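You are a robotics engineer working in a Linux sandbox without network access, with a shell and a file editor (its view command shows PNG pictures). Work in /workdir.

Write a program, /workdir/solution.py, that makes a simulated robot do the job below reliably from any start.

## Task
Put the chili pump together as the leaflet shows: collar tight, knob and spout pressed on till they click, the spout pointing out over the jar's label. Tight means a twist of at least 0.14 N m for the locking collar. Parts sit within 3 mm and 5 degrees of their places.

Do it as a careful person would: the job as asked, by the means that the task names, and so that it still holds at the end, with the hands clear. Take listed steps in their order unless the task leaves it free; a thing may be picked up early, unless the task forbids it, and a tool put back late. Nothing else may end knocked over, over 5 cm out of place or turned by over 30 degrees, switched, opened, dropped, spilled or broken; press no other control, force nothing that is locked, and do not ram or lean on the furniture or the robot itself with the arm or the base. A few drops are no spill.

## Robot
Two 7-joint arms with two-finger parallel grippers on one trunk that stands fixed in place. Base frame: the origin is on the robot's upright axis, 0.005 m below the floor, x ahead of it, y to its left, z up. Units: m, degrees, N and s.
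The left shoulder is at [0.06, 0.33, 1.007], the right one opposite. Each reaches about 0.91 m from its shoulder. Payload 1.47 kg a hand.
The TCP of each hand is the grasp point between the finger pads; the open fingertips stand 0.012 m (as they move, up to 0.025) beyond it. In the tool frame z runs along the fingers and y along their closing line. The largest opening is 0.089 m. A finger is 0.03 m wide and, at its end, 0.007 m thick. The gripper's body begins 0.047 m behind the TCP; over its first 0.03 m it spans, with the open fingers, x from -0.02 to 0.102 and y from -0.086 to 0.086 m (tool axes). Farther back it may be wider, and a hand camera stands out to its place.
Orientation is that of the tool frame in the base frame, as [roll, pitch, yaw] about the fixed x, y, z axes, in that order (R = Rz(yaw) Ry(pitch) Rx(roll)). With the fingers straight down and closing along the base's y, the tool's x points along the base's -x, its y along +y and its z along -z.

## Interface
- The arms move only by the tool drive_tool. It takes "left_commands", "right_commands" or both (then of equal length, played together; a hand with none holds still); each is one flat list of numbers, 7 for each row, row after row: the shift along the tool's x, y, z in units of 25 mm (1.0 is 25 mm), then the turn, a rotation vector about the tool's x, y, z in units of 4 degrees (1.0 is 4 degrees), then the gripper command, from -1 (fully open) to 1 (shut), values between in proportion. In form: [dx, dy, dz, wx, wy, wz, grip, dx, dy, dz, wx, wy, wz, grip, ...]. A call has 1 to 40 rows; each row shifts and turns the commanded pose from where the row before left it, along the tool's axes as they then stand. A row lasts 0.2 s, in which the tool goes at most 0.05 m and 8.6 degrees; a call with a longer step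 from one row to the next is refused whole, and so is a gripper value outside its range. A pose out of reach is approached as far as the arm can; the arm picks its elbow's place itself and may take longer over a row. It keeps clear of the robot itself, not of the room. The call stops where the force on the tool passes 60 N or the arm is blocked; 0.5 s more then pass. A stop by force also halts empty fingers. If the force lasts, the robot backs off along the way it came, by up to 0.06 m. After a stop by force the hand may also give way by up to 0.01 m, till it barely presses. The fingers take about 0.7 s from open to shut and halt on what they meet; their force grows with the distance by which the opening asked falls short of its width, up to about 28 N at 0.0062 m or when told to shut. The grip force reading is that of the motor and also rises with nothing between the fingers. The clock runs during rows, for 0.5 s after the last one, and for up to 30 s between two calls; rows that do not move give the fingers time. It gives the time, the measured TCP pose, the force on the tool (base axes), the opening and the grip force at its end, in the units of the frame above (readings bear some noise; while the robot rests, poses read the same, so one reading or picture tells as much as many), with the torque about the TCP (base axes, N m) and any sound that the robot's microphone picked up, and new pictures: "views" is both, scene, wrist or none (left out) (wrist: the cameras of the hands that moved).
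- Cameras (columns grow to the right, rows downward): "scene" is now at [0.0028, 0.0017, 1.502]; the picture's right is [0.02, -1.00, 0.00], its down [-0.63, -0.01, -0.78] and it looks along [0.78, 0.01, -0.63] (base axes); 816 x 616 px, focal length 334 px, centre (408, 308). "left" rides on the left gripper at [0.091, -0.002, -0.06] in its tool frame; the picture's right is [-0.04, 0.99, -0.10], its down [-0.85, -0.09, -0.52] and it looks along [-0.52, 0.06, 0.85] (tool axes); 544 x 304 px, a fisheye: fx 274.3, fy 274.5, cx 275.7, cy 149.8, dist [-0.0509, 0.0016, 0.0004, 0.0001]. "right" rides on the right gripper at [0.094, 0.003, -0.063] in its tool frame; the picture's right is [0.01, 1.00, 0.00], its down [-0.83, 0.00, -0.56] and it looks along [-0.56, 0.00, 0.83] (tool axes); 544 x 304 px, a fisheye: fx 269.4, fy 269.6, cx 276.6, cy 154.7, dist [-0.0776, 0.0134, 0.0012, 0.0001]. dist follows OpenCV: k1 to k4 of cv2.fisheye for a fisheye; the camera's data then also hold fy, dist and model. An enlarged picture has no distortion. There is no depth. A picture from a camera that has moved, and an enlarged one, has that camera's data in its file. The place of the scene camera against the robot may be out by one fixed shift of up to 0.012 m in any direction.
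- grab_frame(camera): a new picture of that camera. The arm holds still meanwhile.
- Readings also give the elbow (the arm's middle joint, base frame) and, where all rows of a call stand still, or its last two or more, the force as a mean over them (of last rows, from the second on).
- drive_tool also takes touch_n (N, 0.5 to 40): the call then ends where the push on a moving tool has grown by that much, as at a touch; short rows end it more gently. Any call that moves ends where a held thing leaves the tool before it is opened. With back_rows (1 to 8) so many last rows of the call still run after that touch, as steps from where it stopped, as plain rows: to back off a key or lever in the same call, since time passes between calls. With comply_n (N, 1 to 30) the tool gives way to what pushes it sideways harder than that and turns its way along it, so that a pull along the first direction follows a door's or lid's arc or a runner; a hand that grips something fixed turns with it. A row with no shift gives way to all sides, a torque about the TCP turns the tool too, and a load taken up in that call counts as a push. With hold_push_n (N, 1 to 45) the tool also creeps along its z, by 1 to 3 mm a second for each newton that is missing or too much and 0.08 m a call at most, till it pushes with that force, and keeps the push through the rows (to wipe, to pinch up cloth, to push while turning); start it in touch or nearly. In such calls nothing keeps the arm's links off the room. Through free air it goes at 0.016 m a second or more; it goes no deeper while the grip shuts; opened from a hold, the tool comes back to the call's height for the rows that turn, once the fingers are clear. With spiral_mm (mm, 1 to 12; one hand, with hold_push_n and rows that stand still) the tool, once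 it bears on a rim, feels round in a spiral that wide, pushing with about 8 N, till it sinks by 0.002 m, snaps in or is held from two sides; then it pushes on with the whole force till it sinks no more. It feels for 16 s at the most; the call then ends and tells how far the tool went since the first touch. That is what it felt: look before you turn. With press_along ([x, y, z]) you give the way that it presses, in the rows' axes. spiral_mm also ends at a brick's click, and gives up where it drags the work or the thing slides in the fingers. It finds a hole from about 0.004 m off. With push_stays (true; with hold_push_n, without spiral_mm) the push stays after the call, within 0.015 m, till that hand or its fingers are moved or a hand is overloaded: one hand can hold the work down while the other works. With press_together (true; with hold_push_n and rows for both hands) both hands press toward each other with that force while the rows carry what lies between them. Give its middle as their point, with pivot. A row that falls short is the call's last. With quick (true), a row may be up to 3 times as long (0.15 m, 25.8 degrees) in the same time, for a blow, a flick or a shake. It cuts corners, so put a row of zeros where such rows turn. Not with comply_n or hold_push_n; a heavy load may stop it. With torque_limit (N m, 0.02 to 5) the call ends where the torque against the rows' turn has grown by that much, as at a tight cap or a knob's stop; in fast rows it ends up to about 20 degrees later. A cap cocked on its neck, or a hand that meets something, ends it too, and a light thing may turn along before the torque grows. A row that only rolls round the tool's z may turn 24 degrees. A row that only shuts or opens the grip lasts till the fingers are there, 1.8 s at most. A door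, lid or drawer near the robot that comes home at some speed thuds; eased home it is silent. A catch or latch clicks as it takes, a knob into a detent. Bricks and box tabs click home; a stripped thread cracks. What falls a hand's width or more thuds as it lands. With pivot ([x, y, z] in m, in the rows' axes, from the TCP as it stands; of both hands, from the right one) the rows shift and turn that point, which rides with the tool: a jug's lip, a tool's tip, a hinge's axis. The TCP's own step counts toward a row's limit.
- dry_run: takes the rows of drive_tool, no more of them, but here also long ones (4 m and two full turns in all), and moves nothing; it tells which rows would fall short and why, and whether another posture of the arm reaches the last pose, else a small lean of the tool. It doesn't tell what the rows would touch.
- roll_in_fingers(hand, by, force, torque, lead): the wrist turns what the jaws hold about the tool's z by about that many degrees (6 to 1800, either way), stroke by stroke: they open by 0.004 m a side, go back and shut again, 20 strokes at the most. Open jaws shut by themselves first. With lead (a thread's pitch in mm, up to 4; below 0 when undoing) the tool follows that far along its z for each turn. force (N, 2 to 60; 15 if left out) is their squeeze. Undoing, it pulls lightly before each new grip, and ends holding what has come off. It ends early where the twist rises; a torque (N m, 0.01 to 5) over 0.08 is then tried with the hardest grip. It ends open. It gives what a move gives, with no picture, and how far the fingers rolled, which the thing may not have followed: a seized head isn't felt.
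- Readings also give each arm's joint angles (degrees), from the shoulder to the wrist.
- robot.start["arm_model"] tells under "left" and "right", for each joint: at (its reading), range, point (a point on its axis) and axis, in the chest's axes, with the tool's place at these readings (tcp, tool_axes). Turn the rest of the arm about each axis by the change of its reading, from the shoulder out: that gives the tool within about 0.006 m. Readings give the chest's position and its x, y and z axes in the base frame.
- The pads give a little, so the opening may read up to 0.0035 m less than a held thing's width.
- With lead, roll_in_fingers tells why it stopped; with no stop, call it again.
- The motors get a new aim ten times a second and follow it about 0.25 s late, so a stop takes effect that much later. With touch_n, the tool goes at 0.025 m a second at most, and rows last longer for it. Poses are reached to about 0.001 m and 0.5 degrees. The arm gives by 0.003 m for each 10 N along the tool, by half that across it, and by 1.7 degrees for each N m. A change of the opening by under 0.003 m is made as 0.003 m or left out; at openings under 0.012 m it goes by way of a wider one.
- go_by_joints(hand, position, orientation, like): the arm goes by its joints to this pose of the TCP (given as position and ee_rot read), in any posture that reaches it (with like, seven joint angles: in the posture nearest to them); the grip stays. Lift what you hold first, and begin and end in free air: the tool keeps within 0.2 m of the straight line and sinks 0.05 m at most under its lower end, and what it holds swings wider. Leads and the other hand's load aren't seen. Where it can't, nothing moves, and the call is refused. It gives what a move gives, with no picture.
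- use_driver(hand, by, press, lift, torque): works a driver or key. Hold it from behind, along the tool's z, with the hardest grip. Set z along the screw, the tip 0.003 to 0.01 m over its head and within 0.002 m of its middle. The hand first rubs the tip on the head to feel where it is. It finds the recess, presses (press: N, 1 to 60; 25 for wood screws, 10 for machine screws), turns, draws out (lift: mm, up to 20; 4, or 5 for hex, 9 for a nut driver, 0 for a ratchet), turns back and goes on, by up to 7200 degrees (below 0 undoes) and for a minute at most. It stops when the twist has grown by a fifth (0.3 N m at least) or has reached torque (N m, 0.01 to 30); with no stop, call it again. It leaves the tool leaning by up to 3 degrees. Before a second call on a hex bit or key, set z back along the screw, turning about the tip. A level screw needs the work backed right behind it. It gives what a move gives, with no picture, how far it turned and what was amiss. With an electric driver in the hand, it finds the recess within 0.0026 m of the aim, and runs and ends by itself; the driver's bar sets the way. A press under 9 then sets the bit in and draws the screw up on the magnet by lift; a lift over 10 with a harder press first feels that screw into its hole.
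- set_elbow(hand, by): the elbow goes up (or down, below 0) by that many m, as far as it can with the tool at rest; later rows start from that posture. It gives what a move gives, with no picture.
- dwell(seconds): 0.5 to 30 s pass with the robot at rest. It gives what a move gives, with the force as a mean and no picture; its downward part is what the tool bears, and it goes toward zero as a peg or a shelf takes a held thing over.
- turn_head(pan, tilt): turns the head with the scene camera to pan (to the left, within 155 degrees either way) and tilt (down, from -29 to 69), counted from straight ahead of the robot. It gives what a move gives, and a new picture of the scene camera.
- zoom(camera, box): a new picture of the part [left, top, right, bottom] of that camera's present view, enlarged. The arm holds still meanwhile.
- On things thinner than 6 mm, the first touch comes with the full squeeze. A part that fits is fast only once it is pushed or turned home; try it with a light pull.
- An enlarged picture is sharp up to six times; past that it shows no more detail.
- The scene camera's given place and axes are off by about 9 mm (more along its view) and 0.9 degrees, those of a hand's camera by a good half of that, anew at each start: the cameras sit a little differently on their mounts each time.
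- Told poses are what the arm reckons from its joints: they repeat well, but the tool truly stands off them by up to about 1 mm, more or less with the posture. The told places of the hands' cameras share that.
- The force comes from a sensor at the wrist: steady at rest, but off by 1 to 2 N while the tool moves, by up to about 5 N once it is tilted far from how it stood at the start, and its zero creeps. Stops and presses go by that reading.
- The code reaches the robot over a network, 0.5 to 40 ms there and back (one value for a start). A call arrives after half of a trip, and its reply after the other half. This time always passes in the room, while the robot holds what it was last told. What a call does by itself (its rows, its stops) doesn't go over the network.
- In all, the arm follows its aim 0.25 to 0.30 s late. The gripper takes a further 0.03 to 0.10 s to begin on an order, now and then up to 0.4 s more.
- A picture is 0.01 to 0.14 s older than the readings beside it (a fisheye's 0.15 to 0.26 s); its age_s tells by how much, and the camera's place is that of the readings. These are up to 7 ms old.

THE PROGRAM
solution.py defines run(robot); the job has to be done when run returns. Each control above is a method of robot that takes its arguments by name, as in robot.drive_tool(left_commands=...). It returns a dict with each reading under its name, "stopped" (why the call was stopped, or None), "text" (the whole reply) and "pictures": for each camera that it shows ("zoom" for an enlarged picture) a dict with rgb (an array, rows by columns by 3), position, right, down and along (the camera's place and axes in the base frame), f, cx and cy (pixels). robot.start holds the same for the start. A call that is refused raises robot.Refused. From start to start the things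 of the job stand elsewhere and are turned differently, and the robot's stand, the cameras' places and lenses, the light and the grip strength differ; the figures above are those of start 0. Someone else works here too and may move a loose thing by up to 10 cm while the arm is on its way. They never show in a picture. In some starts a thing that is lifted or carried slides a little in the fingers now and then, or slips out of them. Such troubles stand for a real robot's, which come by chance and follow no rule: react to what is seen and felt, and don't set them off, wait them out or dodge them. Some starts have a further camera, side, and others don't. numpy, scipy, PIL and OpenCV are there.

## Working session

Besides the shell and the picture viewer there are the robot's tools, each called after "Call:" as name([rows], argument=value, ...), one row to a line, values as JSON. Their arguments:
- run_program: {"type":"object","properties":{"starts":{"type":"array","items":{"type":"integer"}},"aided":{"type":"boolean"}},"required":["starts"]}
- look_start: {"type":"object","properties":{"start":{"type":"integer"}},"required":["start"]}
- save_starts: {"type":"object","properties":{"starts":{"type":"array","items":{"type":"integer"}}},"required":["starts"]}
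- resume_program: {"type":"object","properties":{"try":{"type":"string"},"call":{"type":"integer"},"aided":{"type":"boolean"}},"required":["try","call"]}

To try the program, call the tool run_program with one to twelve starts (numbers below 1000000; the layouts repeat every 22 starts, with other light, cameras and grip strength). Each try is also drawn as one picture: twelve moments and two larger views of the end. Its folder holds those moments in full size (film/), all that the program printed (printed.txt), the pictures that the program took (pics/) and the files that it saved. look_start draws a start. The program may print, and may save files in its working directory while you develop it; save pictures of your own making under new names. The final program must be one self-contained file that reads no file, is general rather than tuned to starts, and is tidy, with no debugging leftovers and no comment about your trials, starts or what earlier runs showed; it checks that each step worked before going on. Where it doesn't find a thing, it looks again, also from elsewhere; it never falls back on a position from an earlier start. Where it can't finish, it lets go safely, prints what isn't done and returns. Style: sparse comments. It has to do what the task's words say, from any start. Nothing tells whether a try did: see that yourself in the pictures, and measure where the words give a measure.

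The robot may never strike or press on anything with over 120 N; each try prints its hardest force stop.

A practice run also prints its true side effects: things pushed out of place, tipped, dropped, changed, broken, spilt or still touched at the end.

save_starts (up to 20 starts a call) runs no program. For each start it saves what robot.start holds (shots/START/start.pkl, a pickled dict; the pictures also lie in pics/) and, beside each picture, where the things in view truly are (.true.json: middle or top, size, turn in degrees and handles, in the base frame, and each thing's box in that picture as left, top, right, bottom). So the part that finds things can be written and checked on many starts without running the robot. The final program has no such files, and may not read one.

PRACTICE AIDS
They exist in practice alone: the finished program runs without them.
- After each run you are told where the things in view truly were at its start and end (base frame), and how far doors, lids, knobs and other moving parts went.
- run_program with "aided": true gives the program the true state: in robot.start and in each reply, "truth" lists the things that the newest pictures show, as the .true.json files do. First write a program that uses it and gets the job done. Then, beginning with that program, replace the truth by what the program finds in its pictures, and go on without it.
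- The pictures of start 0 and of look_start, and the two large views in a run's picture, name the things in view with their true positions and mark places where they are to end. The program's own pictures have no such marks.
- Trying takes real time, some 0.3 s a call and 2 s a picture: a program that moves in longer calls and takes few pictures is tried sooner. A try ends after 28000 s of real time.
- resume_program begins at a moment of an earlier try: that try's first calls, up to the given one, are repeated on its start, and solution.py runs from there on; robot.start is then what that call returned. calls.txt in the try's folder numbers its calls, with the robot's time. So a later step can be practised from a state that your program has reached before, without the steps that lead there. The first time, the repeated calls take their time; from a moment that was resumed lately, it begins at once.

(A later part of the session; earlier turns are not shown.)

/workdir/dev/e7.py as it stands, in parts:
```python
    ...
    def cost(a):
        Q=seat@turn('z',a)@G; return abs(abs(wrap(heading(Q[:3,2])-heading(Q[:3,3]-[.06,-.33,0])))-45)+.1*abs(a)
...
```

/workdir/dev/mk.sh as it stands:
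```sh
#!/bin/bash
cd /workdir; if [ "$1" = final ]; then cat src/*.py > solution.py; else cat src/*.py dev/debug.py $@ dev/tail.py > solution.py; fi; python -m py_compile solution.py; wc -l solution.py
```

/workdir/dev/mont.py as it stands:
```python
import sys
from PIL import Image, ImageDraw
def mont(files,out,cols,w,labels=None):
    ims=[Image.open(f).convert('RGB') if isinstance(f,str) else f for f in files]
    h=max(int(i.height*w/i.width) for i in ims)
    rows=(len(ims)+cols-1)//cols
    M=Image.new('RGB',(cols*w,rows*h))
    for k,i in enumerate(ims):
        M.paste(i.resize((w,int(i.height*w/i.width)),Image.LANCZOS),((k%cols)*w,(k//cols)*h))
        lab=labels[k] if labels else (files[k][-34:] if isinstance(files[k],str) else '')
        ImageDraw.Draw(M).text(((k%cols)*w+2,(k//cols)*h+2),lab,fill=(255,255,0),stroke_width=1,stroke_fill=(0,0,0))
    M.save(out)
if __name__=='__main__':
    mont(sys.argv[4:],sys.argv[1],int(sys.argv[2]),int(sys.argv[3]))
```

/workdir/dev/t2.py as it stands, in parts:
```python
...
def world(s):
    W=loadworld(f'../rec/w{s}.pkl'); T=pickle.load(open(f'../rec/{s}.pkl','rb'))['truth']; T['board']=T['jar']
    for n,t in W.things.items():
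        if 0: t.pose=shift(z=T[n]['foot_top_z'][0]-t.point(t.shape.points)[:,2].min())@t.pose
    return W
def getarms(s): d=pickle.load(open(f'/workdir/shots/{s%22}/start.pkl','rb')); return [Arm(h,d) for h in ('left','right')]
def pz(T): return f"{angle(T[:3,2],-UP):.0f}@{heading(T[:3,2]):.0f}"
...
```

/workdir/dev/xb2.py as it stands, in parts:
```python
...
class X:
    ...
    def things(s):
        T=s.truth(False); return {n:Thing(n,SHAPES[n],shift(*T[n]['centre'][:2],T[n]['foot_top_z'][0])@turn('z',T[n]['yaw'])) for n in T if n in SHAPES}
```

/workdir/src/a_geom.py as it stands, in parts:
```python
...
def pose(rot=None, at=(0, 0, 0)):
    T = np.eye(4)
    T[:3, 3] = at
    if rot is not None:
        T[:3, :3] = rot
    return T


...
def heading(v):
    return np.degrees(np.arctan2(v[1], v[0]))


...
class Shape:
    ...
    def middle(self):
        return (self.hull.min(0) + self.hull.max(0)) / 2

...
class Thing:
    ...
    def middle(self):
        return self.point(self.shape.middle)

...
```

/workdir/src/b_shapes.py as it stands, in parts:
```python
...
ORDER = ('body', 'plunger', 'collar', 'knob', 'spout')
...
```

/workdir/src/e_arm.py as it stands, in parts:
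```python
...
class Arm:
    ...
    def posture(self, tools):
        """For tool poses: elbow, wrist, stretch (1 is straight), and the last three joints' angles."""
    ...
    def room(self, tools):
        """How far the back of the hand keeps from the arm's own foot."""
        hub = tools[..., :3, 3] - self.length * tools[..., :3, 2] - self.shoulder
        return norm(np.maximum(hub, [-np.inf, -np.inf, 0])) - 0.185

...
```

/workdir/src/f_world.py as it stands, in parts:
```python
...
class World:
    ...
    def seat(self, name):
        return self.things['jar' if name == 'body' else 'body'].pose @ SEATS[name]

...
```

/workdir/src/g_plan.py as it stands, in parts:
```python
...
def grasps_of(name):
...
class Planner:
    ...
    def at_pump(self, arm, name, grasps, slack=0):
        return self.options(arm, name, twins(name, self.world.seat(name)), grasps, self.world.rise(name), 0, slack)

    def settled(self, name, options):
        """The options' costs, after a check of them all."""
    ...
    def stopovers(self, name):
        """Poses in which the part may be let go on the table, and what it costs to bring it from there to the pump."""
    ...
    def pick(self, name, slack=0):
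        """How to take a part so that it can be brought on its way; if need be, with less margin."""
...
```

```bash
cd /workdir; cat src/h_rig* src/i_eyes*; cat dev/debug.py dev/tail.py
```

```text
# ---------------------------------------------------------------- talking to the robot

def camera_pose(picture):
    left, _, right = np.linalg.svd(np.transpose([picture['right'], picture['down'], picture['along']]))
    return pose(left @ right, picture['position'])


def straight(start, goal, length=0.005, degrees=2):
    change = offset(goal, start)
    steps = int(max(norm(change[:3]) / length, np.degrees(norm(change[3:])) / degrees)) + 1
    return [nudged(start, change * k / steps) for k in range(steps + 1)]


class Rig:
    def __init__(self, robot):
        self.robot, self.state = robot, dict(robot.start)
        self.arms = [Arm(name, robot.start) for name in ('left', 'right')]
        self.named = {arm.name: arm for arm in self.arms}
        self.grips = {arm: -1.0 for arm in self.arms}
        self.lenses = {name: robot.start['pictures'][name] for name in ('scene', 'left', 'right')}
        self.mounts = {arm.name: inv(self.tool(arm)) @ camera_pose(self.lenses[arm.name]) for arm in self.arms}
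        self.corrections = {name: np.eye(4) for name in self.lenses}
        self.clicked = False

    def call(self, control, **arguments):
        try:
            reply = getattr(self.robot, control)(**arguments)
        except self.robot.Refused as refusal:
            raise Trouble(f'{control} was refused: {refusal}')
        self.state.update(reply)
        self.clicked |= bool(re.search('heard.*(click|snap)', reply['text']))
        return reply

    def reading(self, arm, what):
        return np.array(self.state[f'{arm.name}_{what}'])

    def tool(self, arm):
        return pose(Rotation.from_euler('xyz', self.reading(arm, 'ee_rot'), degrees=True).as_matrix(),
                    self.reading(arm, 'position'))

    def width(self, arm):
        return float(self.reading(arm, 'gripper_width'))

    def angles(self, arm):
        return self.reading(arm, 'joint angles')

    def pads(self, arm):
        return self.tool(arm) @ shift(z=fingertip(self.width(arm)) - 0.01)

    def gripper(self, arm):
        return gripper(round(self.width(arm) * 1000))

    def links(self, arm):
        return arm.links(self.angles(arm))

    def rows(self, arm, steps, **options):
        """Plays steps (shift, then rotation vector, in the tool's axes); tells why it stopped, if it did."""
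        rows = [[*step[:3] / 0.025, *np.degrees(step[3:]) / 4, self.grips[arm]] for step in steps]
        for first in range(0, len(rows), 40):
            commands = {f'{arm.name}_commands': np.ravel(rows[first:first + 40]).tolist()}
            stopped = self.call('drive_tool', **commands, **options)['stopped']
            if stopped:
                return stopped

    def drive(self, arm, tools, **options):
        steps = [offset(inv(a) @ b, np.eye(4)) for a, b in zip(tools, tools[1:])]
        return self.rows(arm, [*steps, np.zeros(6)], **options)

    def pass_through(self, arm, postures):
        modelled = arm.chain(np.vstack([self.angles(arm), *postures]))[2]
        for angles, tool in zip(postures, modelled[1:] @ inv(modelled[0]) @ self.tool(arm)):
            orientation = Rotation.from_matrix(tool[:3, :3]).as_euler('xyz', degrees=True)
            self.call('go_by_joints', hand=arm.name, position=tool[:3, 3].tolist(), orientation=orientation.tolist(), like=angles.tolist())

    def move(self, arm, goal):
        stopped = self.drive(arm, straight(self.tool(arm), goal, 0.012, 5))
        if stopped or norm(self.tool(arm)[:3, 3] - goal[:3, 3]) > 0.006:
            raise Trouble(stopped or 'the hand fell short')

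    def creep(self, arm, goal, force, pace=0.003):
        """Goes slowly toward the goal till something resists with that force; tells the distance left."""
        left = np.inf
        for _ in range(6):
            stopped = self.drive(arm, straight(self.tool(arm), goal, pace), touch_n=force)
            before, left = left, norm(self.tool(arm)[:3, 3] - goal[:3, 3])
            if not stopped or before - left < 0.001:
                break
        return left

    def push(self, arm, force, steps=np.zeros((6, 6)), **options):
        """Plays steps while bearing down."""
        return self.rows(arm, steps, hold_push_n=force, press_along=(-self.tool(arm)[2, :3]).tolist(), **options)

    def torque(self, arm, centre):
        """The twist on the hand about the upright through a point."""
        return (self.reading(arm, 'torque') + np.cross(self.tool(arm)[:3, 3] - centre, self.reading(arm, 'force')))[2]

    def twist(self, arm, centre, degrees, force=0, **options):
        """Turns the hand about the upright through a point; tells whether it was stopped."""
        tool, count = self.tool(arm), int(abs(degrees) / 7) + 1
        steps = [np.r_[0, 0, 0, np.radians(degrees / count) * tool[2, :3]]] * count + [np.zeros(6)] * 2
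        options['pivot'] = apply(inv(tool), centre).tolist()
        return self.push(arm, force, steps, **options) if force else self.rows(arm, steps, **options)

    def grip(self, arm, width):
        self.grips[arm] = float(np.clip(1 - 2 * width / OPEN, -1, 1))
        self.rows(arm, np.zeros((2, 6)))

    def turn_head(self, point):
        toward = point - self.lenses['scene']['position']
        reply = self.call('turn_head', pan=float(heading(toward)), tilt=float(min(angle(toward, UP) - 90, 69)))
        self.lenses['scene'] = reply['pictures']['scene']

    def camera(self, name):
        told = self.tool(self.named[name]) @ self.mounts[name] if name in self.named else camera_pose(self.lenses[name])
        return told @ self.corrections[name]

    def view(self, name, picture):
        camera = Thing(name, None, camera_pose(picture) @ self.corrections[name], (0.00007,) * 3 + (0.035,) * 3)
        view = View(picture, camera)
        for arm in self.arms:
            view.screens += [Thing('gripper', self.gripper(arm).screen, self.tool(arm)), self.links(arm)]
        return view

    def overview(self):
        return self.view('scene', self.call('grab_frame', camera='scene')['pictures']['scene'])

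    def zoom(self, name, point, radius):
        """An enlarged view around a point, or None if that camera does not face it."""
        lens, local = self.lenses[name], apply(inv(self.camera(name)), point)
        if local[2] < 0.02:
            return None
        size = np.array(lens['rgb'].shape[1::-1])
        half = max(radius / local[2], 50 / lens['f']) * (np.ones(2) if 'dist' in lens else size / size[1])
        flat = local[:2] / local[2] + half * np.array([(0, 0), (-1, -1), (1, -1), (1, 1), (-1, 1)])
        if 'dist' in lens:
            flat = cv2.fisheye.distortPoints(flat[None], np.eye(3), np.array(lens['dist'], float))[0]
        middle, *corners = flat * [lens['f'], lens.get('fy', lens['f'])] + [lens['cx'], lens['cy']]
        low, high = np.sort(corners, axis=0)[1:3]
        span = np.minimum(high - low, size)
        if (np.abs(middle - size / 2) > size / 2 + span / 4).any():
            return None
        low = np.clip(low, 0, size - span)
        return self.view(name, self.call('zoom', camera=name, box=np.r_[low, low + span].round(1).tolist())['pictures']['zoom'])

    def shoot(self, point, radius):
        return [view for view in (self.zoom(name, point, radius) for name in self.lenses) if view]


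# ---------------------------------------------------------------- finding things

SURE, LIKELY = 0.58, 0.45  # shares of a thing's edges that must show
CLOSING_IN = (0.0055, 0.003, 0.0015, 0.0008, 0.0005)
LETTERS = np.array(list(itertools.product(np.linspace(-0.032, 0.032, 33), [-0.0705], np.linspace(0.067, 0.081, 4))))


def rests(name, usual):
    """The ways in which a thing may be tilted as it lies."""
    if usual:
        return ON_ITS_SIDE if name == 'spout' else [np.eye(4)]
    if name in ROUND:
        return [turn('y', a) for a in ((25, 75, 90, 105) if name == 'plunger' else (22, 90, 160, 180))]
    if name == 'spout':
        return [np.eye(4)] + [turn('y', b) @ turn('z', a) for a in (-20, 20) for b in (-115, -80, 80, 115)]
    if name == 'body':
        return [turn(axis, s * a) for axis in 'xy' for s in (-1, 1) for a in (20, 42, 62, 82, 103, 125, 148)]
    return []


def doubt_of(name):
    return (0.006, 0.006, 0.004, *(10 if name in ORDER else 0.3,) * 2, 8)


def trial(thing, views, others, reaches):
    """Fits a guess without keeping any change to the cameras; tells how well it shows."""
    stands = [view.camera.pose for view in views]
    fit([thing], views, reaches, others)
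    score = agreement(thing, views, others)
    for view, stand in zip(views, stands):
        view.camera.pose = stand
    return score


class Eyes:
    def __init__(self, rig, world):
        self.rig, self.world = rig, world
        self.whites = {}

    def calibrate_hand(self, arm):
        """Finds how a hand's camera truly sits, from how it sees its own fingers."""
        rig, views = self.rig, []
        for width, sides in ((0.02, [0]), (0.055, [-1, 1]), (OPEN, [-1, 1])):
            rig.grip(arm, width)
            width, tool = rig.width(arm), rig.tool(arm)
            for side in sides:
                view = rig.zoom(arm.name, apply(tool, (0, side * (width / 2 + 0.004), fingertip(width) - 0.016)), 0.034)
                if view:
                    view.marks, view.screens = [Thing('fingers', finger_outline(width), np.eye(4))], []
                    views.append(view)
        camera = Thing(arm.name, None, rig.mounts[arm.name], (0.006,) * 3 + (0.6,) * 3)
        for view in views:
            view.camera = camera
        camera.pose = shift(*-best_shift([(view, view.marks[0]) for view in views], 0.02, 0.00125)) @ camera.pose
        fit([], views, (0.0015, 0.001, 0.0006, 0.0004, 0.0003))
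        if np.mean([agreement(view.marks[0], [view]) for view in views]) < LIKELY:
            return False
        rig.corrections[arm.name] = inv(rig.mounts[arm.name]) @ camera.pose
        return True

    def find_board(self):
        """The blue board's known size also tells how high the table is."""
        view = self.rig.overview()
        width, height = view.size
        white = np.median(view.rgb[height // 4:height // 2, width // 3:2 * width // 3].reshape(-1, 3), axis=0)
        blue = cv2.morphologyEx(colours(view, white)['blue'].astype(np.uint8), cv2.MORPH_OPEN, np.ones((3, 3)))
        _, labels, stats, _ = cv2.connectedComponentsWithStats(blue)
        for label in 1 + np.argsort(-stats[1:, cv2.CC_STAT_AREA])[:8]:
            flat = view.on_level(np.argwhere(labels == label)[:, ::-1], view.camera.at[2] - 1) - view.camera.at
            centre, sides, yaw = cv2.minAreaRect(flat[:, :2].astype(np.float32))
            toward = np.r_[centre, -1] * 2 * BOARD_HALF[0] / max(*sides, 1e-6)
            if 0.55 * max(sides) < min(sides) < 0.9 * max(sides) and 0.6 < norm(toward) < 1.4:
                views = [self.rig.zoom('scene', view.camera.at + toward, 0.2)]
                T = shift(*view.camera.at + toward - BOARD_TOP * UP) @ turn('z', yaw + 90 * (sides[1] > sides[0]))
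                boards = [Thing('board', SHAPES['board'], T @ spin, (0.03, 0.03, 0.03, 0.1, 0.1, 8)) for spin in spins((0, 180))]
                scores = [trial(board, views, (), (0.015, 0.008, 0.004, 0.002, 0.001)) for board in boards]
                if max(scores) > LIKELY:
                    self.world.things['board'] = boards[np.argmax(scores)]
                    return True
        return False

    def find_table(self):
        """The table begins at the strongest straight edge before the board, and goes on as far as its plain colour."""
        world, view, board = self.world, self.rig.overview(), self.world.things['board']
        spots = np.stack(np.meshgrid(np.arange(0.2, 1.2, 0.004), np.arange(-1.1, 1.1, 0.004), [board.at[2]]), -1)[:, :, 0]
        pixels = view.project(spots)[0]
        above, seen = view.sample(view.blurred(1.2), pixels), view.holds(pixels)
        for screen in view.screens:
            seen[seen] = ~screen.hides(spots[seen], view.camera.at, 0.01)
        near, edges = seen & (norm(spots - board.at) < 0.5), []
        brightening = np.gradient(above.sum(-1), axis=1)[near]
        for axes in spins(np.arange(-40, 40, 0.5))[:, :2, :2]:
            steps, depths = np.histogram((spots[near] - board.at)[:, :2] @ axes[:, 0], 50, (-0.45, -0.05), weights=brightening)
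            edges.append((steps.max(), board.at[:2] + depths[steps.argmax() + 1] * axes[:, 0], axes))
        _, origin, axes = max(edges, key=lambda edge: edge[0])
        depth, side = np.moveaxis((spots[..., :2] - origin) @ axes, -1, 0)
        rough = cv2.morphologyEx(above, cv2.MORPH_GRADIENT, np.ones((3, 3))).max(-1)
        plain = seen & (depth > 0) & (rough < 3 + 2 * np.percentile(rough[near & (depth > 0)], 30))
        count, labels = cv2.connectedComponents(cv2.morphologyEx(plain.astype(np.uint8), cv2.MORPH_OPEN, np.ones((5, 5))))
        top = labels == 1 + np.bincount(labels[near], minlength=2)[1:].argmax()
        colour = above[top].mean(0)
        for patch in (labels == label for label in range(1, count)):
            if patch.sum() > 400 and depth[patch].min() < 0.05 and angle(above[patch].mean(0), colour) < 3:
                top |= patch
        top |= norm(spots - board.at) < 0.35
        world.set_table([origin + axes @ (d, s) for d in (0, depth[top].max()) for s in (side[top].min(), side[top].max())])

    def match_cameras(self):
        """Brings the cameras, above all the head's, into line with each other, by what all three see."""
        rig, world = self.rig, self.world
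        board, things = world.things['board'], world.besides('leaflet')
        views = rig.shoot((board.at + world.things.get('jar', board).middle) / 2, 0.26)
        scene, *hands = views
        error = best_shift([(view, board) for view in hands], 0.056, 0.004) if len(things) == 1 else np.zeros(3)
        for item in [*things, scene.camera]:
            item.pose, item.doubt = shift(*error) @ item.pose, (0.02,) * 3 + doubt_of(item.name)[3:]
        scene.camera.doubt = (0.012,) * 3 + (2,) * 3
        for view in hands:
            view.camera.doubt, view.camera.hinge = (0.00003,) * 3 + (0.04,) * 3, rig.pads(rig.named[view.camera.name])
        fit(things, views, (0.008, 0.005, 0.003, 0.002, 0.0015, 0.001))
        if agreement(board, hands, things) < 0.35:
            return False
        for camera in (view.camera for view in views):
            rig.corrections[camera.name] = rig.corrections[camera.name] @ inv(rig.camera(camera.name)) @ camera.pose
        self.find_table()
        for view in views:
            pixels = view.project(view.visible(world.ground(board.at, 0.5, 0.02), things))[0]
            self.whites[view.camera.name] = np.median(view.sample(view.rgb, pixels), axis=0)
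        return True

    def tint(self, thing, views):
        """How far the knob is red and the collar dark where they are thought to be."""
        colour = {'knob': 'red', 'collar': 'dark'}.get(thing.name)
        if not colour:
            return 1
        points = thing.point(thing.shape.middle + 0.6 * (thing.shape.points - thing.shape.middle))
        seen = []
        for view in views:
            pixels = view.project(view.visible(points, self.world.besides(thing.name)))[0]
            seen += list(view.sample(colours(view, self.whites.get(view.camera.name, 128))[colour].astype(np.float32), pixels))
        return min(1, 2 * np.sum(seen) / (len(seen) + 1))

    def score(self, thing, views):
        others = self.world.besides(thing.name)
        score = trial(thing, views, others, search_step(thing.shape) * np.array([1.5, 1, 0.5, 0.25]))
        solid = [other for other in others if other.name in ('jar', 'body', 'board', 'leaflet', *self.world.fitted)]
        sunk = -self.world.clearance(thing.point(thing.shape.points), solid).min()
        shown = sum(len(view.trace(thing, others)[0]) for view in views) / len(thing.shape.edges)
        return score * self.tint(thing, views) * np.clip(1.5 - sunk / 0.012, 0, 1) * min(shown / 0.9, 1)

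    def best_guess(self, name, views, tilts, centre, radius, height=None):
        world, best = self.world, (0, None)
        spots = world.ground(centre, radius, search_step(SHAPES[name]))
        if height is not None:
            spots[:, 2] = height
        for view in views:
            lift = 0.4 * SHAPES[name].radius * UP
            for T in search(view, name, tilts, view.visible(spots + lift, world.besides(name, 'board')) - lift):
                thing = Thing(name, SHAPES[name], T, doubt_of(name))
                best = max(best, (self.score(thing, views), thing), key=lambda guess: guess[0])
            if best[0] > SURE:
                break
        return best

    def close_views(self, thing):
        return self.rig.shoot(thing.middle, max(0.05, 1.15 * thing.shape.radius))

    def check(self, thing):
        """Takes a fresh, close look at a thing and refines its pose; tells how well it shows."""
        views, others = self.close_views(thing), self.world.besides(thing.name)
        thing.doubt, thing.hinge = doubt_of(thing.name), None
        fit([thing], views, CLOSING_IN, others)
        score = agreement(thing, views, others)
        if thing.name in ('collar', 'knob') and thing.middle[2] < self.world.level + 0.15:
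            over = make(thing.name, thing.pose @ shift(z=2 * thing.shape.halves[0, 2]) @ DOWN)
            if sum(view.support(over, others) - view.support(thing, others) for view in views) @ (-0.5, 1) > 0:
                thing.pose = over.pose  # only the holes tell which way up it lies
        if angle(thing.pose[:3, 2], UP) < 2:
            thing.pose = shift(*thing.middle) @ pose(levelled(thing.pose)[:3, :3]) @ shift(*-thing.shape.middle)
        return score * self.tint(thing, views)

    def confirm(self, name):
        """Whether a thing is still where it was last seen."""
        thing = copy.copy(self.world.things.get(name))
        if thing and self.check(thing) > SURE:
            self.world.things[name] = thing
            return True
        return False

    def gauge(self, name):
        """Finds how deep a part sits in its place: it may have slid in the fingers as it was pushed."""
        world = self.world
        poses = [world.things[name].pose] + [shift(z=high) @ world.seat(name) for high in np.arange(0, ENTRY[name], 0.005)]
        guesses = [Thing(name, SHAPES[name], T, doubt_of(name)) for T in poses]
        views = self.rig.shoot(guesses[-1].middle, 0.085)
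        world.things[name] = max(guesses, key=lambda guess: trial(guess, views, world.besides(), CLOSING_IN))

    def compare(self, part, height):
        """Judges a part and what it goes into in the same pictures; gives them if the latter shows well."""
        world = self.world
        base = copy.copy(world.things['jar' if part.name == 'body' else 'body'])
        base.doubt, base.hinge = doubt_of('jar'), None
        views = self.rig.shoot(apply(world.seat(part.name), UP * height), 0.14 if part.name == 'body' else 0.085)
        fit([part, base], views, CLOSING_IN, world.besides(base.name, part.name))
        if agreement(base, views, world.besides()) > LIKELY:
            world.things[base.name] = base
            world.reseat()
            return views

    def seek(self, name, centre, radius, usual, height=None):
        """Searches fresh pictures around a point; gives the score and the best guess."""
        score, thing = self.best_guess(name, self.rig.shoot(centre, radius), rests(name, usual), centre, 1.4 * radius, height)
        return (self.check(thing), thing) if score > 0.35 else (0, None)

    def read_label(self):
        """Turns the jar's frame so that its -y side is the lettered one; tells whether that could be seen."""
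        jar, votes = self.world.things['jar'], 0
        for view, side in itertools.product(self.close_views(jar), (1, -1)):
            points = view.visible(jar.point(LETTERS * [1, side, 1]), self.world.besides())
            if len(points) > len(LETTERS) / 2:
                a, b = (view.sample(view.blurred(1.2), view.project(points + step * jar.pose[:3, 0])[0]) for step in (-0.002, 0.002))
                stripes = np.median(np.abs(a - b)[:, 1] / (a + b)[:, 1])
                facing = unit(view.camera.at - points.mean(0)) @ jar.pose[:3, 1] * -side
                votes += side * max(facing - 0.15, 0) * min(stripes / 0.014 - 1, 2)
        if votes < 0:
            jar.pose = jar.pose @ turn('z', 180)
        return abs(votes) > 0.15


# ======== dev hooks
import time as _t, pickle as _p, traceback as _tb
np.set_printoptions(precision=4, suppress=True, linewidth=170)
_D = dict(n=0, truth={}, views=[], job=None, depth=0)
def _log(*a):
    with open('log.txt', 'a') as f: print(f"{_D['job'].rig.state['time_s']:6.1f}" if _D['job'] else '', ' ' * _D['depth'], *a, file=f)
def _pz(T): return f"{T[:3,3].round(4)} lean {angle(T[:3,2],UP):.1f}@{heading(T[:3,2]):.0f} x@{heading(T[:3,0]):.1f}"
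_call = Rig.call
def call(self, control, **k):
    r = _call(self, control, **k)
    for t in r.get('truth') or []: _D['truth'][t['name'].split()[-1]] = t
    if control not in ('zoom', 'grab_frame'):
        h = k.get('hand') or ('left' if 'left_commands' in k else 'right')
        extra = [l.split('; the commanded')[0].replace('the force on the tool changed by as much as was asked', 'TOUCH') for l in r['text'].split('\n') if not l.startswith(('left_', 'right_', 'chest', 'head', 'time_s', 'stops so far', 'truth', 'left joints', 'right joints'))]
        o = {a: b for a, b in k.items() if not a.endswith('commands') and a not in ('pivot', 'press_along', 'position', 'orientation', 'hand')}
        if 'like' in o: o = ('LIKE', np.round(o['like']), r[h + '_joint angles'])
        if _D['job']:
            a = [a for a in self.arms if a.name == h][0]; c = inside(_D['job'].world.walls, a.chain(np.array([r[h + '_joint angles']]))[0]).min()
            if c < .1: extra.append(f'WALL {c:.3f}')
        _log('.', h[0], len(k.get(h + '_commands', [])) // 7, o or '', r[h + '_position'], r[h + '_ee_rot'], 'F', r[h + '_force'], 'Mz', r[h + '_torque'][2], 'w', r[h + '_gripper_width'], *extra)
    return r
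Rig.call = call
def _draw(tag, views, things):
    ims = []
    for v in views:
        im = v.rgb.copy()
        for t in things:
            for p in v.trace(t, _D['job'].world.besides())[2]: cv2.circle(im, tuple(int(x) for x in np.round(p * 16)), 14, (0, 255, 0), -1, cv2.LINE_AA, 4)
        ims.append(np.pad(im, ((0, max(0, 616 - im.shape[0])), (0, 0), (0, 0)))[:616])
    _D['n'] += 1
    if ims: cv2.imwrite(f"d{_D['n']:03d}_{tag}.jpg", np.hstack(ims)[..., ::-1], [1, 80])
    return f"d{_D['n']:03d}"
_shoot = Rig.shoot
def shoot(self, *a):
    _D['views'] = _shoot(self, *a); return _D['views']
Rig.shoot = shoot
def _err(t):
    tr = _D['truth'].get(t.name)
    return '' if not tr else f"err {((t.middle - tr['centre']) * 1000).round(1)} true yaw {tr['yaw']} tilt {tr['tilt']}"
def _wrap(cls, name, after=None, before=None):
    f = getattr(cls, name)
    def g(self, *a, **k):
        if cls is Job: _D['job'] = self if hasattr(self, 'rig') else None
        if before is not False: _log(name, before(self, *a) if before else '')
        _D['depth'] += 1; t0 = _t.process_time()
        try: r = f(self, *a, **k)
        except Trouble as e:
            if not hasattr(e, 'seen'): e.seen = 1; _log('TROUBLE in', name, e)
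            raise
        finally: _D['depth'] -= 1
        if after: _log(name, '->', after(self, r, *a), f'{_t.process_time() - t0:.1f}s')
        return r
    setattr(cls, name, g)
def _dump(tag):
    j = _D['job']; w = j.world
    _p.dump(dict(things={n: t.pose for n, t in w.things.items()}, fitted=w.fitted, level=w.level, table=w.table, angles=[j.rig.reading(a,'joint angles') for a in j.rig.arms], tools=[j.rig.tool(a) for a in j.rig.arms],
                 load=j.load and (j.load.arm.name, j.load.name, j.load.grasp, j.load.width)), open(f"w{_D['n']:03d}_{tag}.pkl", 'wb')); return f"w{_D['n']:03d}"
_wrap(Eyes, 'calibrate_hand', lambda s, r, arm: (r, (offset(s.rig.corrections[arm.name], np.eye(4)) * [1000, 1000, 1000, 57.3, 57.3, 57.3]).round(2)), False)
_wrap(Eyes, 'match_cameras', lambda s, r: (r, s.world.level, (offset(s.rig.corrections['scene'], np.eye(4)) * [1000, 1000, 1000, 57.3, 57.3, 57.3]).round(2), list(s.world.things), _draw('survey', _D['views'], s.world.besides())), False)
_wrap(Eyes, 'check', lambda s, r, t: f"{t.name} {r:.2f} {_pz(t.pose)} {_err(t)} {_draw(t.name, _D['views'], [t])}", False)
_wrap(Eyes, 'best_guess', lambda s, r, n, v, tilts, *a: f"{n} {len(tilts)} {r[0]:.2f}", False)
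_wrap(Planner, 'pick', lambda s, r, *a: (r.arm.name, round(r.cost, 2), _pz(r.tools[0]), _pz(r.tools[1])), lambda s, *a: _dump('pick'))
_wrap(Planner, 'place', lambda s, r, *a: (_pz(r[0]), r[1]), lambda s, *a: _dump('place'))
_wrap(Job, 'prepare')
_wrap(Job, 'travel', None, lambda s, arm, g, *a: arm.name + ' ' + _pz(g))
_wrap(Job, 'advance', lambda s, r, n: (n, r, np.round(s.world.misfit(n), 4)), lambda s, n: n)
_wrap(Job, 'look_at_load', lambda s, r: f"{agreement(s.world.things[s.load.name], _D['views'], s.world.besides()):.2f} {_pz(s.world.things[s.load.name].pose)} {_err(s.world.things[s.load.name])} {_draw('load', _D['views'], [s.world.things[s.load.name]])}", False)
_wrap(Job, 'align', lambda s, r, *a: f"{r is not None and _pz(r)} {_draw('align', _D['views'], [s.world.things[n] for n in {s.load.name, 'body'}])}")
_wrap(Job, 'sink', lambda s, r, h: (r, round((s.rig.tool(s.load.arm) - h)[2, 3], 4)))
_wrap(Job, 'stroke', lambda s, r, *a: (r[0].name, _pz(r[1]), r[3]), False)
for _n in ('bear', 'tighten', 'press', 'let_go', 'set_down', 'peek'): _wrap(Job, _n)
_wrap(Planner, 'way_back')
_way = Planner.way
def way(self, arm, angles, start, goal, points, things, *a):
    try: return _way(self, arm, angles, start, goal, points, things, *a)
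    except Trouble:
        _log('NOWAY', _dump('way')); _p.dump((arm.name, angles, start, goal, points, [t.name for t in things], a), open(f"y{_D['n']:03d}.pkl", 'wb')); raise
Planner.way = way
_run = run
def run(robot):
    try: _run(robot)
    except Exception as e:
        _log(_tb.format_exc()); print('CRASH', repr(e)[:80])
```

```bash
cd /workdir; dev/mk.sh; cat dev/t2.py; cat dev/t5.py; cat dev/sub.py; cat dev/replay.py; cat dev/rec.py
```

```text
2184 solution.py
from lib import *
import time
def loadworld(f):
    w=pickle.load(open(f,'rb')); W=World(); W.things={n:make(n,T) for n,T in w['things'].items()}; W.table,W.fitted=w['table'],list(w['fitted']); W.walls=W.table[W.table[:,2]<0]; W.w=w; return W
def world(s):
    W=loadworld(f'../rec/w{s}.pkl'); T=pickle.load(open(f'../rec/{s}.pkl','rb'))['truth']; T['board']=T['jar']
    for n,t in W.things.items():
        if 0: t.pose=shift(z=T[n]['foot_top_z'][0]-t.point(t.shape.points)[:,2].min())@t.pose
    return W
def getarms(s): d=pickle.load(open(f'/workdir/shots/{s%22}/start.pkl','rb')); return [Arm(h,d) for h in ('left','right')]
def pz(T): return f"{angle(T[:3,2],-UP):.0f}@{heading(T[:3,2]):.0f}"
def one(a):
    s,flip=a
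    arms=getarms(s); W=world(s); P=Planner(W,arms); out=f'{s:2}'
    for n in ORDER:
        t0=time.time()
        if n in PARTS:
         out+=f' |{n[:2]}'
         if flip: t=W.things[n]; t.pose=shift(*t.middle[:2],W.level+BOARD_TOP*(W.past_board(t.middle[None])[0]<.01))@resting(t.shape,pose(t.pose[:3,:3])@turn('y',flip if n!='spout' else 162*np.sign(-t.pose[2,0])))
         try:
          for k in range(6):
            c=P.pick(n); arm,tool,w=c.arm,c.tools[0],c.width; L=Load(arm,n,inv(W.things[n].pose)@tool,w); t2,on=P.place(L); T=t2@inv(L.grasp)
            out+=f" {arm.name[0]}{'T' if w==.01 else ''} {pz(tool)}>{pz(t2)} ({c.cost:.1f})"
            if n=='spout' and T[2,2]<-.8:
                out+='TOP'; a=angle(T[:3,2],UP); T=shift(*apply(T,SHAPES[n].middle)[:2],apply(T,SHAPES[n].points)[:,2].min())@resting(SHAPES[n],pose(T[:3,:3])@turn('y',(99-a)*np.sign(-T[2,0])))
            elif n in ROUND and not on:
                a=np.degrees(np.arctan2(-T[2,0],T[2,2])); T=shift(*apply(T,SHAPES[n].middle)[:2],apply(T,SHAPES[n].points)[:,2].min())@resting(SHAPES[n],pose(T[:3,:3])@turn('y',round(a/90)*90-a))
            W.things[n].pose=T
            if on: break
            out+=str(T[:2,3].round(2))
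          out+=f' {time.time()-t0:.0f}s'
         except Trouble as e: out+=' FAIL '+str(e)[:12]
        W.things[n].pose=W.seat(n); W.fitted.append(n)
    return out
if __name__=='__main__':
  PARTS=os.environ.get('P',' '.join(ORDER)).split()
  for n in PARTS: grasps_of(n)
  import multiprocessing as mp
  with mp.Pool(2) as P:
    for o in P.imap(one,[(k,int(os.environ.get('F',0))) for k in [int(a) for a in sys.argv[1:]] or [k for k in range(22) if os.path.exists(f'../rec/w{k}.pkl')]]): print(o,flush=True)
# kinematic dry run of the whole job on recorded worlds
from t2 import *
class Fake:
    class Refused(Exception): pass
    def __init__(s,k):
        s.start=pickle.load(open(f'/workdir/shots/{k}/start.pkl','rb')); s.arms={a.name:a for a in getarms(k)}
        s.q={n:np.array(s.start[n+'_joint angles'],float) for n in s.arms}; s.T={n:a.chain(s.q[n][None])[2][0] for n,a in s.arms.items()}; s.w={n:OPEN for n in s.arms}; s.hold=0; s.log=[]
    def rep(s):
        r=dict(text='',stopped=None)
        for n,a in s.arms.items():
            T=a.chain(s.q[n][None])[2][0]; r.update({n+'_position':T[:3,3],n+'_ee_rot':Rotation.from_matrix(T[:3,:3]).as_euler('xyz',True),n+'_joint angles':s.q[n],n+'_gripper_width':s.w[n]})
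        return r
    def go_by_joints(s,hand,like,**k): s.q[hand]=np.array(like); s.T[hand]=s.arms[hand].chain(s.q[hand][None])[2][0]; return s.rep()
    def drive_tool(s,**k):
        n='left' if 'left_commands' in k else 'right'; a=s.arms[n]; worst=0
        for r in np.reshape(k[n+'_commands'],(-1,7)):
            G=s.T[n]@pose(rotation(np.radians(r[3:6]*4)),r[:3]*.025)
            for T in straight(s.T[n],G,.01,3)[1:]:
                for i in range(25):
                    q=a.follow(s.q[n][None],T)[0]; s.q[n]=np.clip(q,*a.ranges.T)
                    if (q==s.q[n]).all(): break
            s.T[n]=G; s.w[n]=max((1-r[6])/2*OPEN,s.hold); worst=max(worst,norm(offset(G,a.chain(s.q[n][None])[2][0])*[1,1,1,.1,.1,.1]))
        if worst>.004: s.log.append(f'LAG{worst*1000:.0f}')
        return s.rep()
def one(a):
    k,flip=a; R=Fake(k); J=Job(R); W=J.world; W0=world(k); t0=time.time(); log=R.log; rig=J.rig
    for arm in rig.arms: J.parked.discard(arm); J.park(arm)
    W.things,W.table,W.walls=W0.things,W0.table,W0.walls; rng=np.random.default_rng(k+100*SEED)
    if SEED:
        for n in ('jar',*PARTS):
            for _ in range(50):
                t=W.things[n]; u=make(n,shift(*rng.uniform(-.07,.07,2))@shift(*t.middle)@turn('z',rng.uniform(-1,1)*(25 if n=='jar' else 180))@shift(*-t.middle)@t.pose); p=u.point(u.shape.points); pb=W.past_board(p[p[:,2]<p[:,2].min()+.012])
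                u.pose=shift(z=W.level+BOARD_TOP*(pb<0).any()-p[:,2].min())@u.pose; p=u.point(u.shape.points)
                if ((pb<0).all() or (pb>0).all()) and min(o.distance(p).min() for o in W.besides(n))>-.0005 and min(o.distance(p).min() for o in W.besides(n,'board'))>.01 and inside(W.table,p).min()>.01: W.things[n]=u; break
    J.watch((W.things['jar'].middle+W.things['board'].middle)/2+.04*UP)
    J.find=lambda n:0; J.find_pump=lambda:0; J.eyes.confirm=lambda n:True; J.eyes.compare=lambda *a:[1]; J.look_at_load=J.feel_load
    co=J.close_on
    def close_on(arm,tool,w): R.hold=w; co(arm,tool,w)
    J.close_on=close_on
    def align(h): J.feel_load(); return W.seat(J.load.name)@J.load.grasp
    def sink(home): rig.move(J.load.arm,home); rig.clicked=J.load.name=='spout'; log.append('>'+pz(home)); return True
    def bear(*a): rig.clicked=True
    def set_down(tool):
        L=J.load; n=L.name; J.travel(L.arm,shift(z=LIFT)@tool); rig.move(L.arm,tool); T=tool@inv(L.grasp); log.append(str(T[:2,3].round(2)))
        a=np.degrees(np.arctan2(-T[2,0],T[2,2])); d=(99*np.sign(a) if n=='spout' else round(a/90)*90)-a
        if abs(d)>30: log.append('TOP')
        L.grasp=inv(shift(*apply(T,SHAPES[n].middle)[:2],W.level+BOARD_TOP*(W.past_board(apply(T,SHAPES[n].middle)[None])[0]<0))@resting(SHAPES[n],pose(T[:3,:3])@turn('y',d)))@rig.tool(L.arm); return True
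    def tighten():
        arm,g,w,sw=J.stroke('collar',{-165:0,-105:.4,-60:1,-30:3}); J.travel(arm,backed(W.things['collar'].pose@g)); J.tight=True; log.append(f'{arm.name[0]}{sw}')
    J.align,J.sink,J.bear,J.set_down,J.tighten=align,sink,bear,set_down,tighten; adv=J.advance; lf=J.lift
    def lift(): log.append(J.load.arm.name[0]+pz(rig.tool(J.load.arm))); lf()
    def advance(n):
        try: R.hold=0; return adv(n)
        except Trouble as e: log.append('!'+str(e)[:22].upper()); assert sum(l[0]=='!' for l in log)<4; raise
    J.advance,J.lift=advance,lift
    for n in ORDER:
        if n in PARTS:
            log.append('|'+n[:2])
            if flip: t=W.things[n]; sp=W.free_spots(n)[0]; sp=sp[norm(sp-t.middle).argmin()]; t.pose=shift(*sp)@resting(t.shape,turn('z',rng.uniform(0,360))@turn('y',flip))
            try: J.install(n); continue
            except (Trouble,AssertionError): log.append('FAIL'); break
        W.things[n].pose=W.seat(n); W.fitted.append(n)
    else:
        try: J.park(*rig.arms)
        except Trouble: log.append('NOPARK')
    return f'{k:2} '+' '.join(log)+f' {time.time()-t0:.0f}s'
if __name__=='__main__':
  PARTS=os.environ.get('P',' '.join(ORDER)).split(); SEED=int(os.environ.get('S',0))
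  for n in PARTS: grasps_of(n)
  import multiprocessing as mp
  with mp.Pool(2) as P:
    for o in P.imap(one,[(k,int(os.environ.get('F',0))) for k in [int(a) for a in sys.argv[1:]] or [k for k in range(22) if os.path.exists(f'../rec/w{k}.pkl')]]): print(o,flush=True)
import glob
def sub(f,a,b):
    f=glob.glob('/workdir/src/'+f+'*')[0] if '/' not in f else f
    s=open(f).read(); assert s.count(a)==1,(f,a,s.count(a)); open(f,'w').write(s.replace(a,b))
def redef(f,name,text):
    """replace the def of that name"""
    import ast
    f=glob.glob('/workdir/src/'+f+'*')[0]; s=open(f).read()
    n=[n for n in ast.walk(ast.parse(s)) if isinstance(n,ast.FunctionDef) and n.name==name]; assert len(n)==1,(name,len(n)); n=n[0]
    L=s.split('\n'); a=min([n.lineno]+[d.lineno for d in n.decorator_list])-1
    open(f,'w').write('\n'.join(L[:a]+(text.strip('\n').split('\n') if text else [])+L[n.end_lineno+(0 if text else 1):]))
from lib import *
import time
class Replay:
    class Refused(Exception): pass
    def __init__(s,k):
        s.R=R=pickle.load(open(f'/workdir/rec/{k}.pkl','rb')); s.start=dict(R['state'],pictures=R['lenses'])
        s.pics=sorted([(n,dict(p,rgb=cv2.imdecode(p['rgb'],1))) for n,p in R['pics']],key=lambda x:x[1]['f']); s.n=0
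    def grab_frame(s,camera): return dict(text='',pictures={camera:[p for n,p in s.pics if n=='scene'][0]})
    def zoom(s,camera,box):
        L=s.R['lenses'][camera]; l,t,r,b=box; s.n+=1
        c=(np.array([(l,t),(r,t),(r,b),(l,b)],float)-[L['cx'],L['cy']])/[L['f'],L.get('fy',L['f'])]
        if 'dist' in L: c=cv2.fisheye.undistortPoints(c[None],np.eye(3),np.array(L['dist'],float))[0]; size=np.array([544,544])
        else: size=np.array([816,616])
        f=(size/np.ptp(c,axis=0)).min(); cc=size/2-f*(c.min(0)+c.max(0))/2; out=np.zeros((size[1],size[0],3),np.uint8)
        for n,p in s.pics:
            if n!=camera: continue
            k=f/p['f']; im=cv2.GaussianBlur(p['rgb'],(0,0),.35/k) if k<.7 else p['rgb']
            M=np.array([[k,0,cc[0]-.5-k*(p['cx']-.5)],[0,k,cc[1]-.5-k*(p['cy']-.5)]])
            w=cv2.warpAffine(im,M,tuple(map(int,size)),flags=cv2.INTER_CUBIC,borderMode=cv2.BORDER_REPLICATE); m=cv2.warpAffine((im.max(2)>0).astype(np.uint8),M,tuple(map(int,size)),flags=0)>0
            out[m]=w[m]; last=p
        return dict(text='',pictures={'zoom':dict(last,rgb=out,f=f,cx=cc[0],cy=cc[1])})
def job(k):
    r=Replay(k); J=Job(r); J.rig.mounts=r.R['mounts']; J.rig.corrections=dict(r.R['corrections']); J.world.things['board']=make('board',r.R['board']); J.T=r.R['truth']; J.r=r
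    J.peek=lambda p:None; J.watch=lambda p:None
    return J
def survey(self):
    rig = self.rig; pics = []
    call0 = rig.call
    def rc(control, **k):
        r = call0(control, **k); p = dict(r['pictures']['zoom' if control == 'zoom' else k['camera']]); p['rgb'] = cv2.imencode('.jpg', p['rgb'], [1, 97])[1]; pics.append((k['camera'], p)); return r
    rig.call = rc
    b = self.world.things['board']
    rig.overview(); rig.shoot(b.at * [1, .5, 1] + (.12, 0, .05), .45); rig.shoot(b.at, .25)
    T = dict(_D['truth'])
    rig.shoot(np.array(T['jar']['centre']), .14); rig.shoot(np.array(T['body']['centre']), .14)
    for n in ('plunger', 'collar', 'knob', 'spout'):
        if n in _D['truth']: rig.shoot(np.array(_D['truth'][n]['centre']), .07)
    st = {k: v for k, v in rig.state.items() if k != 'pictures'}
    _p.dump(dict(pics=pics, state=st, corrections=rig.corrections, mounts=rig.mounts, lenses=rig.lenses, board=b.pose, truth=_D['truth']), open('rec.pkl', 'wb'))
    for a in rig.arms: _log(a.name, a.posture(rig.tool(a))[0], rig.reading(a, 'elbow'), np.round(a.posture(rig.tool(a))[2:], 2), rig.reading(a, 'joint angles'))
    return True
Eyes.match_cameras = survey
def run(robot):
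    Job(robot).prepare()
```

```bash
cd /workdir; ls runs | sed 's/_start.*//' | uniq -c | tail -8; du -sh runs rec; df -h . | tail -1
```

```text
      1 030
      1 031
      1 032
      1 033
      8 034
      1 035
     12 036
     12 037
8.0G	runs
105M	rec
/dev/vda        252G  9.8G   72G  12% /
```

```bash
cd /workdir/dev; cat lib.py; cat > /tmp/a.py <<'E'
import sys; sys.path.insert(0,'/workdir/dev')
from t2 import *
arms=getarms(8); W=world(8); P=Planner(W,arms)
for n in ORDER[:4]: W.things[n].pose=W.seat(n); W.fitted.append(n)
for n,t in W.things.items(): print(n,t.middle.round(3),round(heading(t.pose[:3,0])))
print([a.shoulder for a in arms], W.level)
g=grasps_of('spout')
for sl in (0,.5,1):
  for a in arms:
    o=P.at_pump(a,'spout',g,sl); print(sl,a.name,np.isfinite(o.cost).sum(), o.cost.min().round(2), end=' ')
    c=P.settled('spout',o); print(np.isfinite(c).sum(), c.min())
    for i in np.argsort(c[0])[:3]:
        if np.isfinite(c[0,i]): print('   ',pz(o.tools[0,i]),g.widths[i],c[0,i].round(2),np.round(a.posture(o.tools[0,i])[2:],2),a.room(o.tools[0,i]).round(3))
s,c=P.stopovers('spout'); print(len(s))
c=P.pick('spout'); print(c.cost,c.arm.name,c.slack,[pz(t) for t in c.tools])
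E
python /tmp/a.py
```

```text
import os; os.environ["OMP_NUM_THREADS"]=os.environ["OPENBLAS_NUM_THREADS"]="1"
import glob,pickle,json,sys,os
for f in sorted(glob.glob('/workdir/src/*.py')): exec(compile(open(f).read(),f,'exec'))
from PIL import Image
sys.path.insert(0,'/workdir/dev')
from mont import mont
np.set_printoptions(precision=4,suppress=True,linewidth=170)
def campose(c):
    U,_,V=np.linalg.svd(np.array([c['right'],c['down'],c['along']]).T); return pose(U@V,c['position'])
def loadlog(d):
    L=pickle.load(open(d+'/log.pkl','rb'))
    for c in L: c['rgb']=cv2.imdecode(c['rgb'],1)
    return L
def draw(view,things,others=(),k=1):
    im=cv2.resize(view.rgb,None,fx=k,fy=k,interpolation=cv2.INTER_CUBIC)
    for t in things:
        _,_,px,n,_=view.trace(t,[*things,*others])
        for p in px: cv2.circle(im,tuple(int(v) for v in np.round(((p+.5)*k-.5)*16)),16,(0,255,0),-1,cv2.LINE_AA,4)
    return Image.fromarray(im)
def rundir(s): return glob.glob(f'/workdir/runs/00[345]_start{s}')[0]
def picview(f,doubt=(0,)*6):
    c=json.load(open(f.replace('.png','.json'))); c['rgb']=np.array(Image.open(f).convert('RGB'))
    return View(c,Thing('cam',None,campose(c),doubt))
def truth(s):
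    T={t['name'].split()[-1]:t for f in glob.glob(f'/workdir/shots/{s}/pics/*.true.json') for t in json.load(open(f))['things']}
    if s: T.update({t['name'].split()[-1]:t for t in json.load(open(rundir(s)+'/truth.json'))})
    return T
def grid(ims,cols,f='/workdir/view/a.png',w=None):
    ims=[im if isinstance(im,Image.Image) else Image.fromarray(im) for im in ims]
    if w: ims=[im.resize((w,int(im.size[1]*w/im.size[0])),Image.LANCZOS) for im in ims]
    a,b=max(i.size[0] for i in ims),max(i.size[1] for i in ims)
    W=Image.new('RGB',(a*cols,b*((len(ims)+cols-1)//cols)))
    for i,im in enumerate(ims): W.paste(im,(a*(i%cols),b*(i//cols)))
    W.save(f)
board [0.599 0.166 0.757] -76
body [0.53  0.41  0.837] -163
jar [0.53  0.41  0.802] -163
plunger [0.537 0.386 0.919] -163
collar [0.537 0.386 0.915] -163
knob [0.537 0.387 0.967] -163
spout [0.694 0.027 0.753] 98
leaflet [0.755 0.602 0.876] -93
[array([0.06  , 0.3301, 1.0071]), array([ 0.06  , -0.3299,  1.0071])] 0.7401843266079832
0 left 378 0.06 140 0.08889988114325473
    10@-75 0.022 0.09 [  0.65  12.71  53.74 -80.77] 0.309
    10@-75 0.022 0.15 [  0.65  12.71  53.73 -80.29] 0.309
    10@-75 0.022 0.15 [  0.65  12.72  53.74 -81.25] 0.309
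0 right 0 inf 0 inf
0.5 left 582 0.06 210 0.08889988114325473
    10@-75 0.022 0.09 [  0.65  12.71  53.74 -80.77] 0.309
    10@-75 0.022 0.15 [  0.65  12.71  53.73 -80.29] 0.309
    10@-75 0.022 0.15 [  0.65  12.72  53.74 -81.25] 0.309
0.5 right 0 inf 0 inf
1 left 808 0.06 281 0.08889988114325473
    10@-75 0.022 0.09 [  0.65  12.71  53.74 -80.77] 0.309
    10@-75 0.022 0.15 [  0.65  12.71  53.73 -80.29] 0.309
    10@-75 0.022 0.15 [  0.65  12.72  53.74 -81.25] 0.309
1 right 4 6.42 0 inf
0
11.907416083704263 left 0.5 ['39@-89', '60@17']
```

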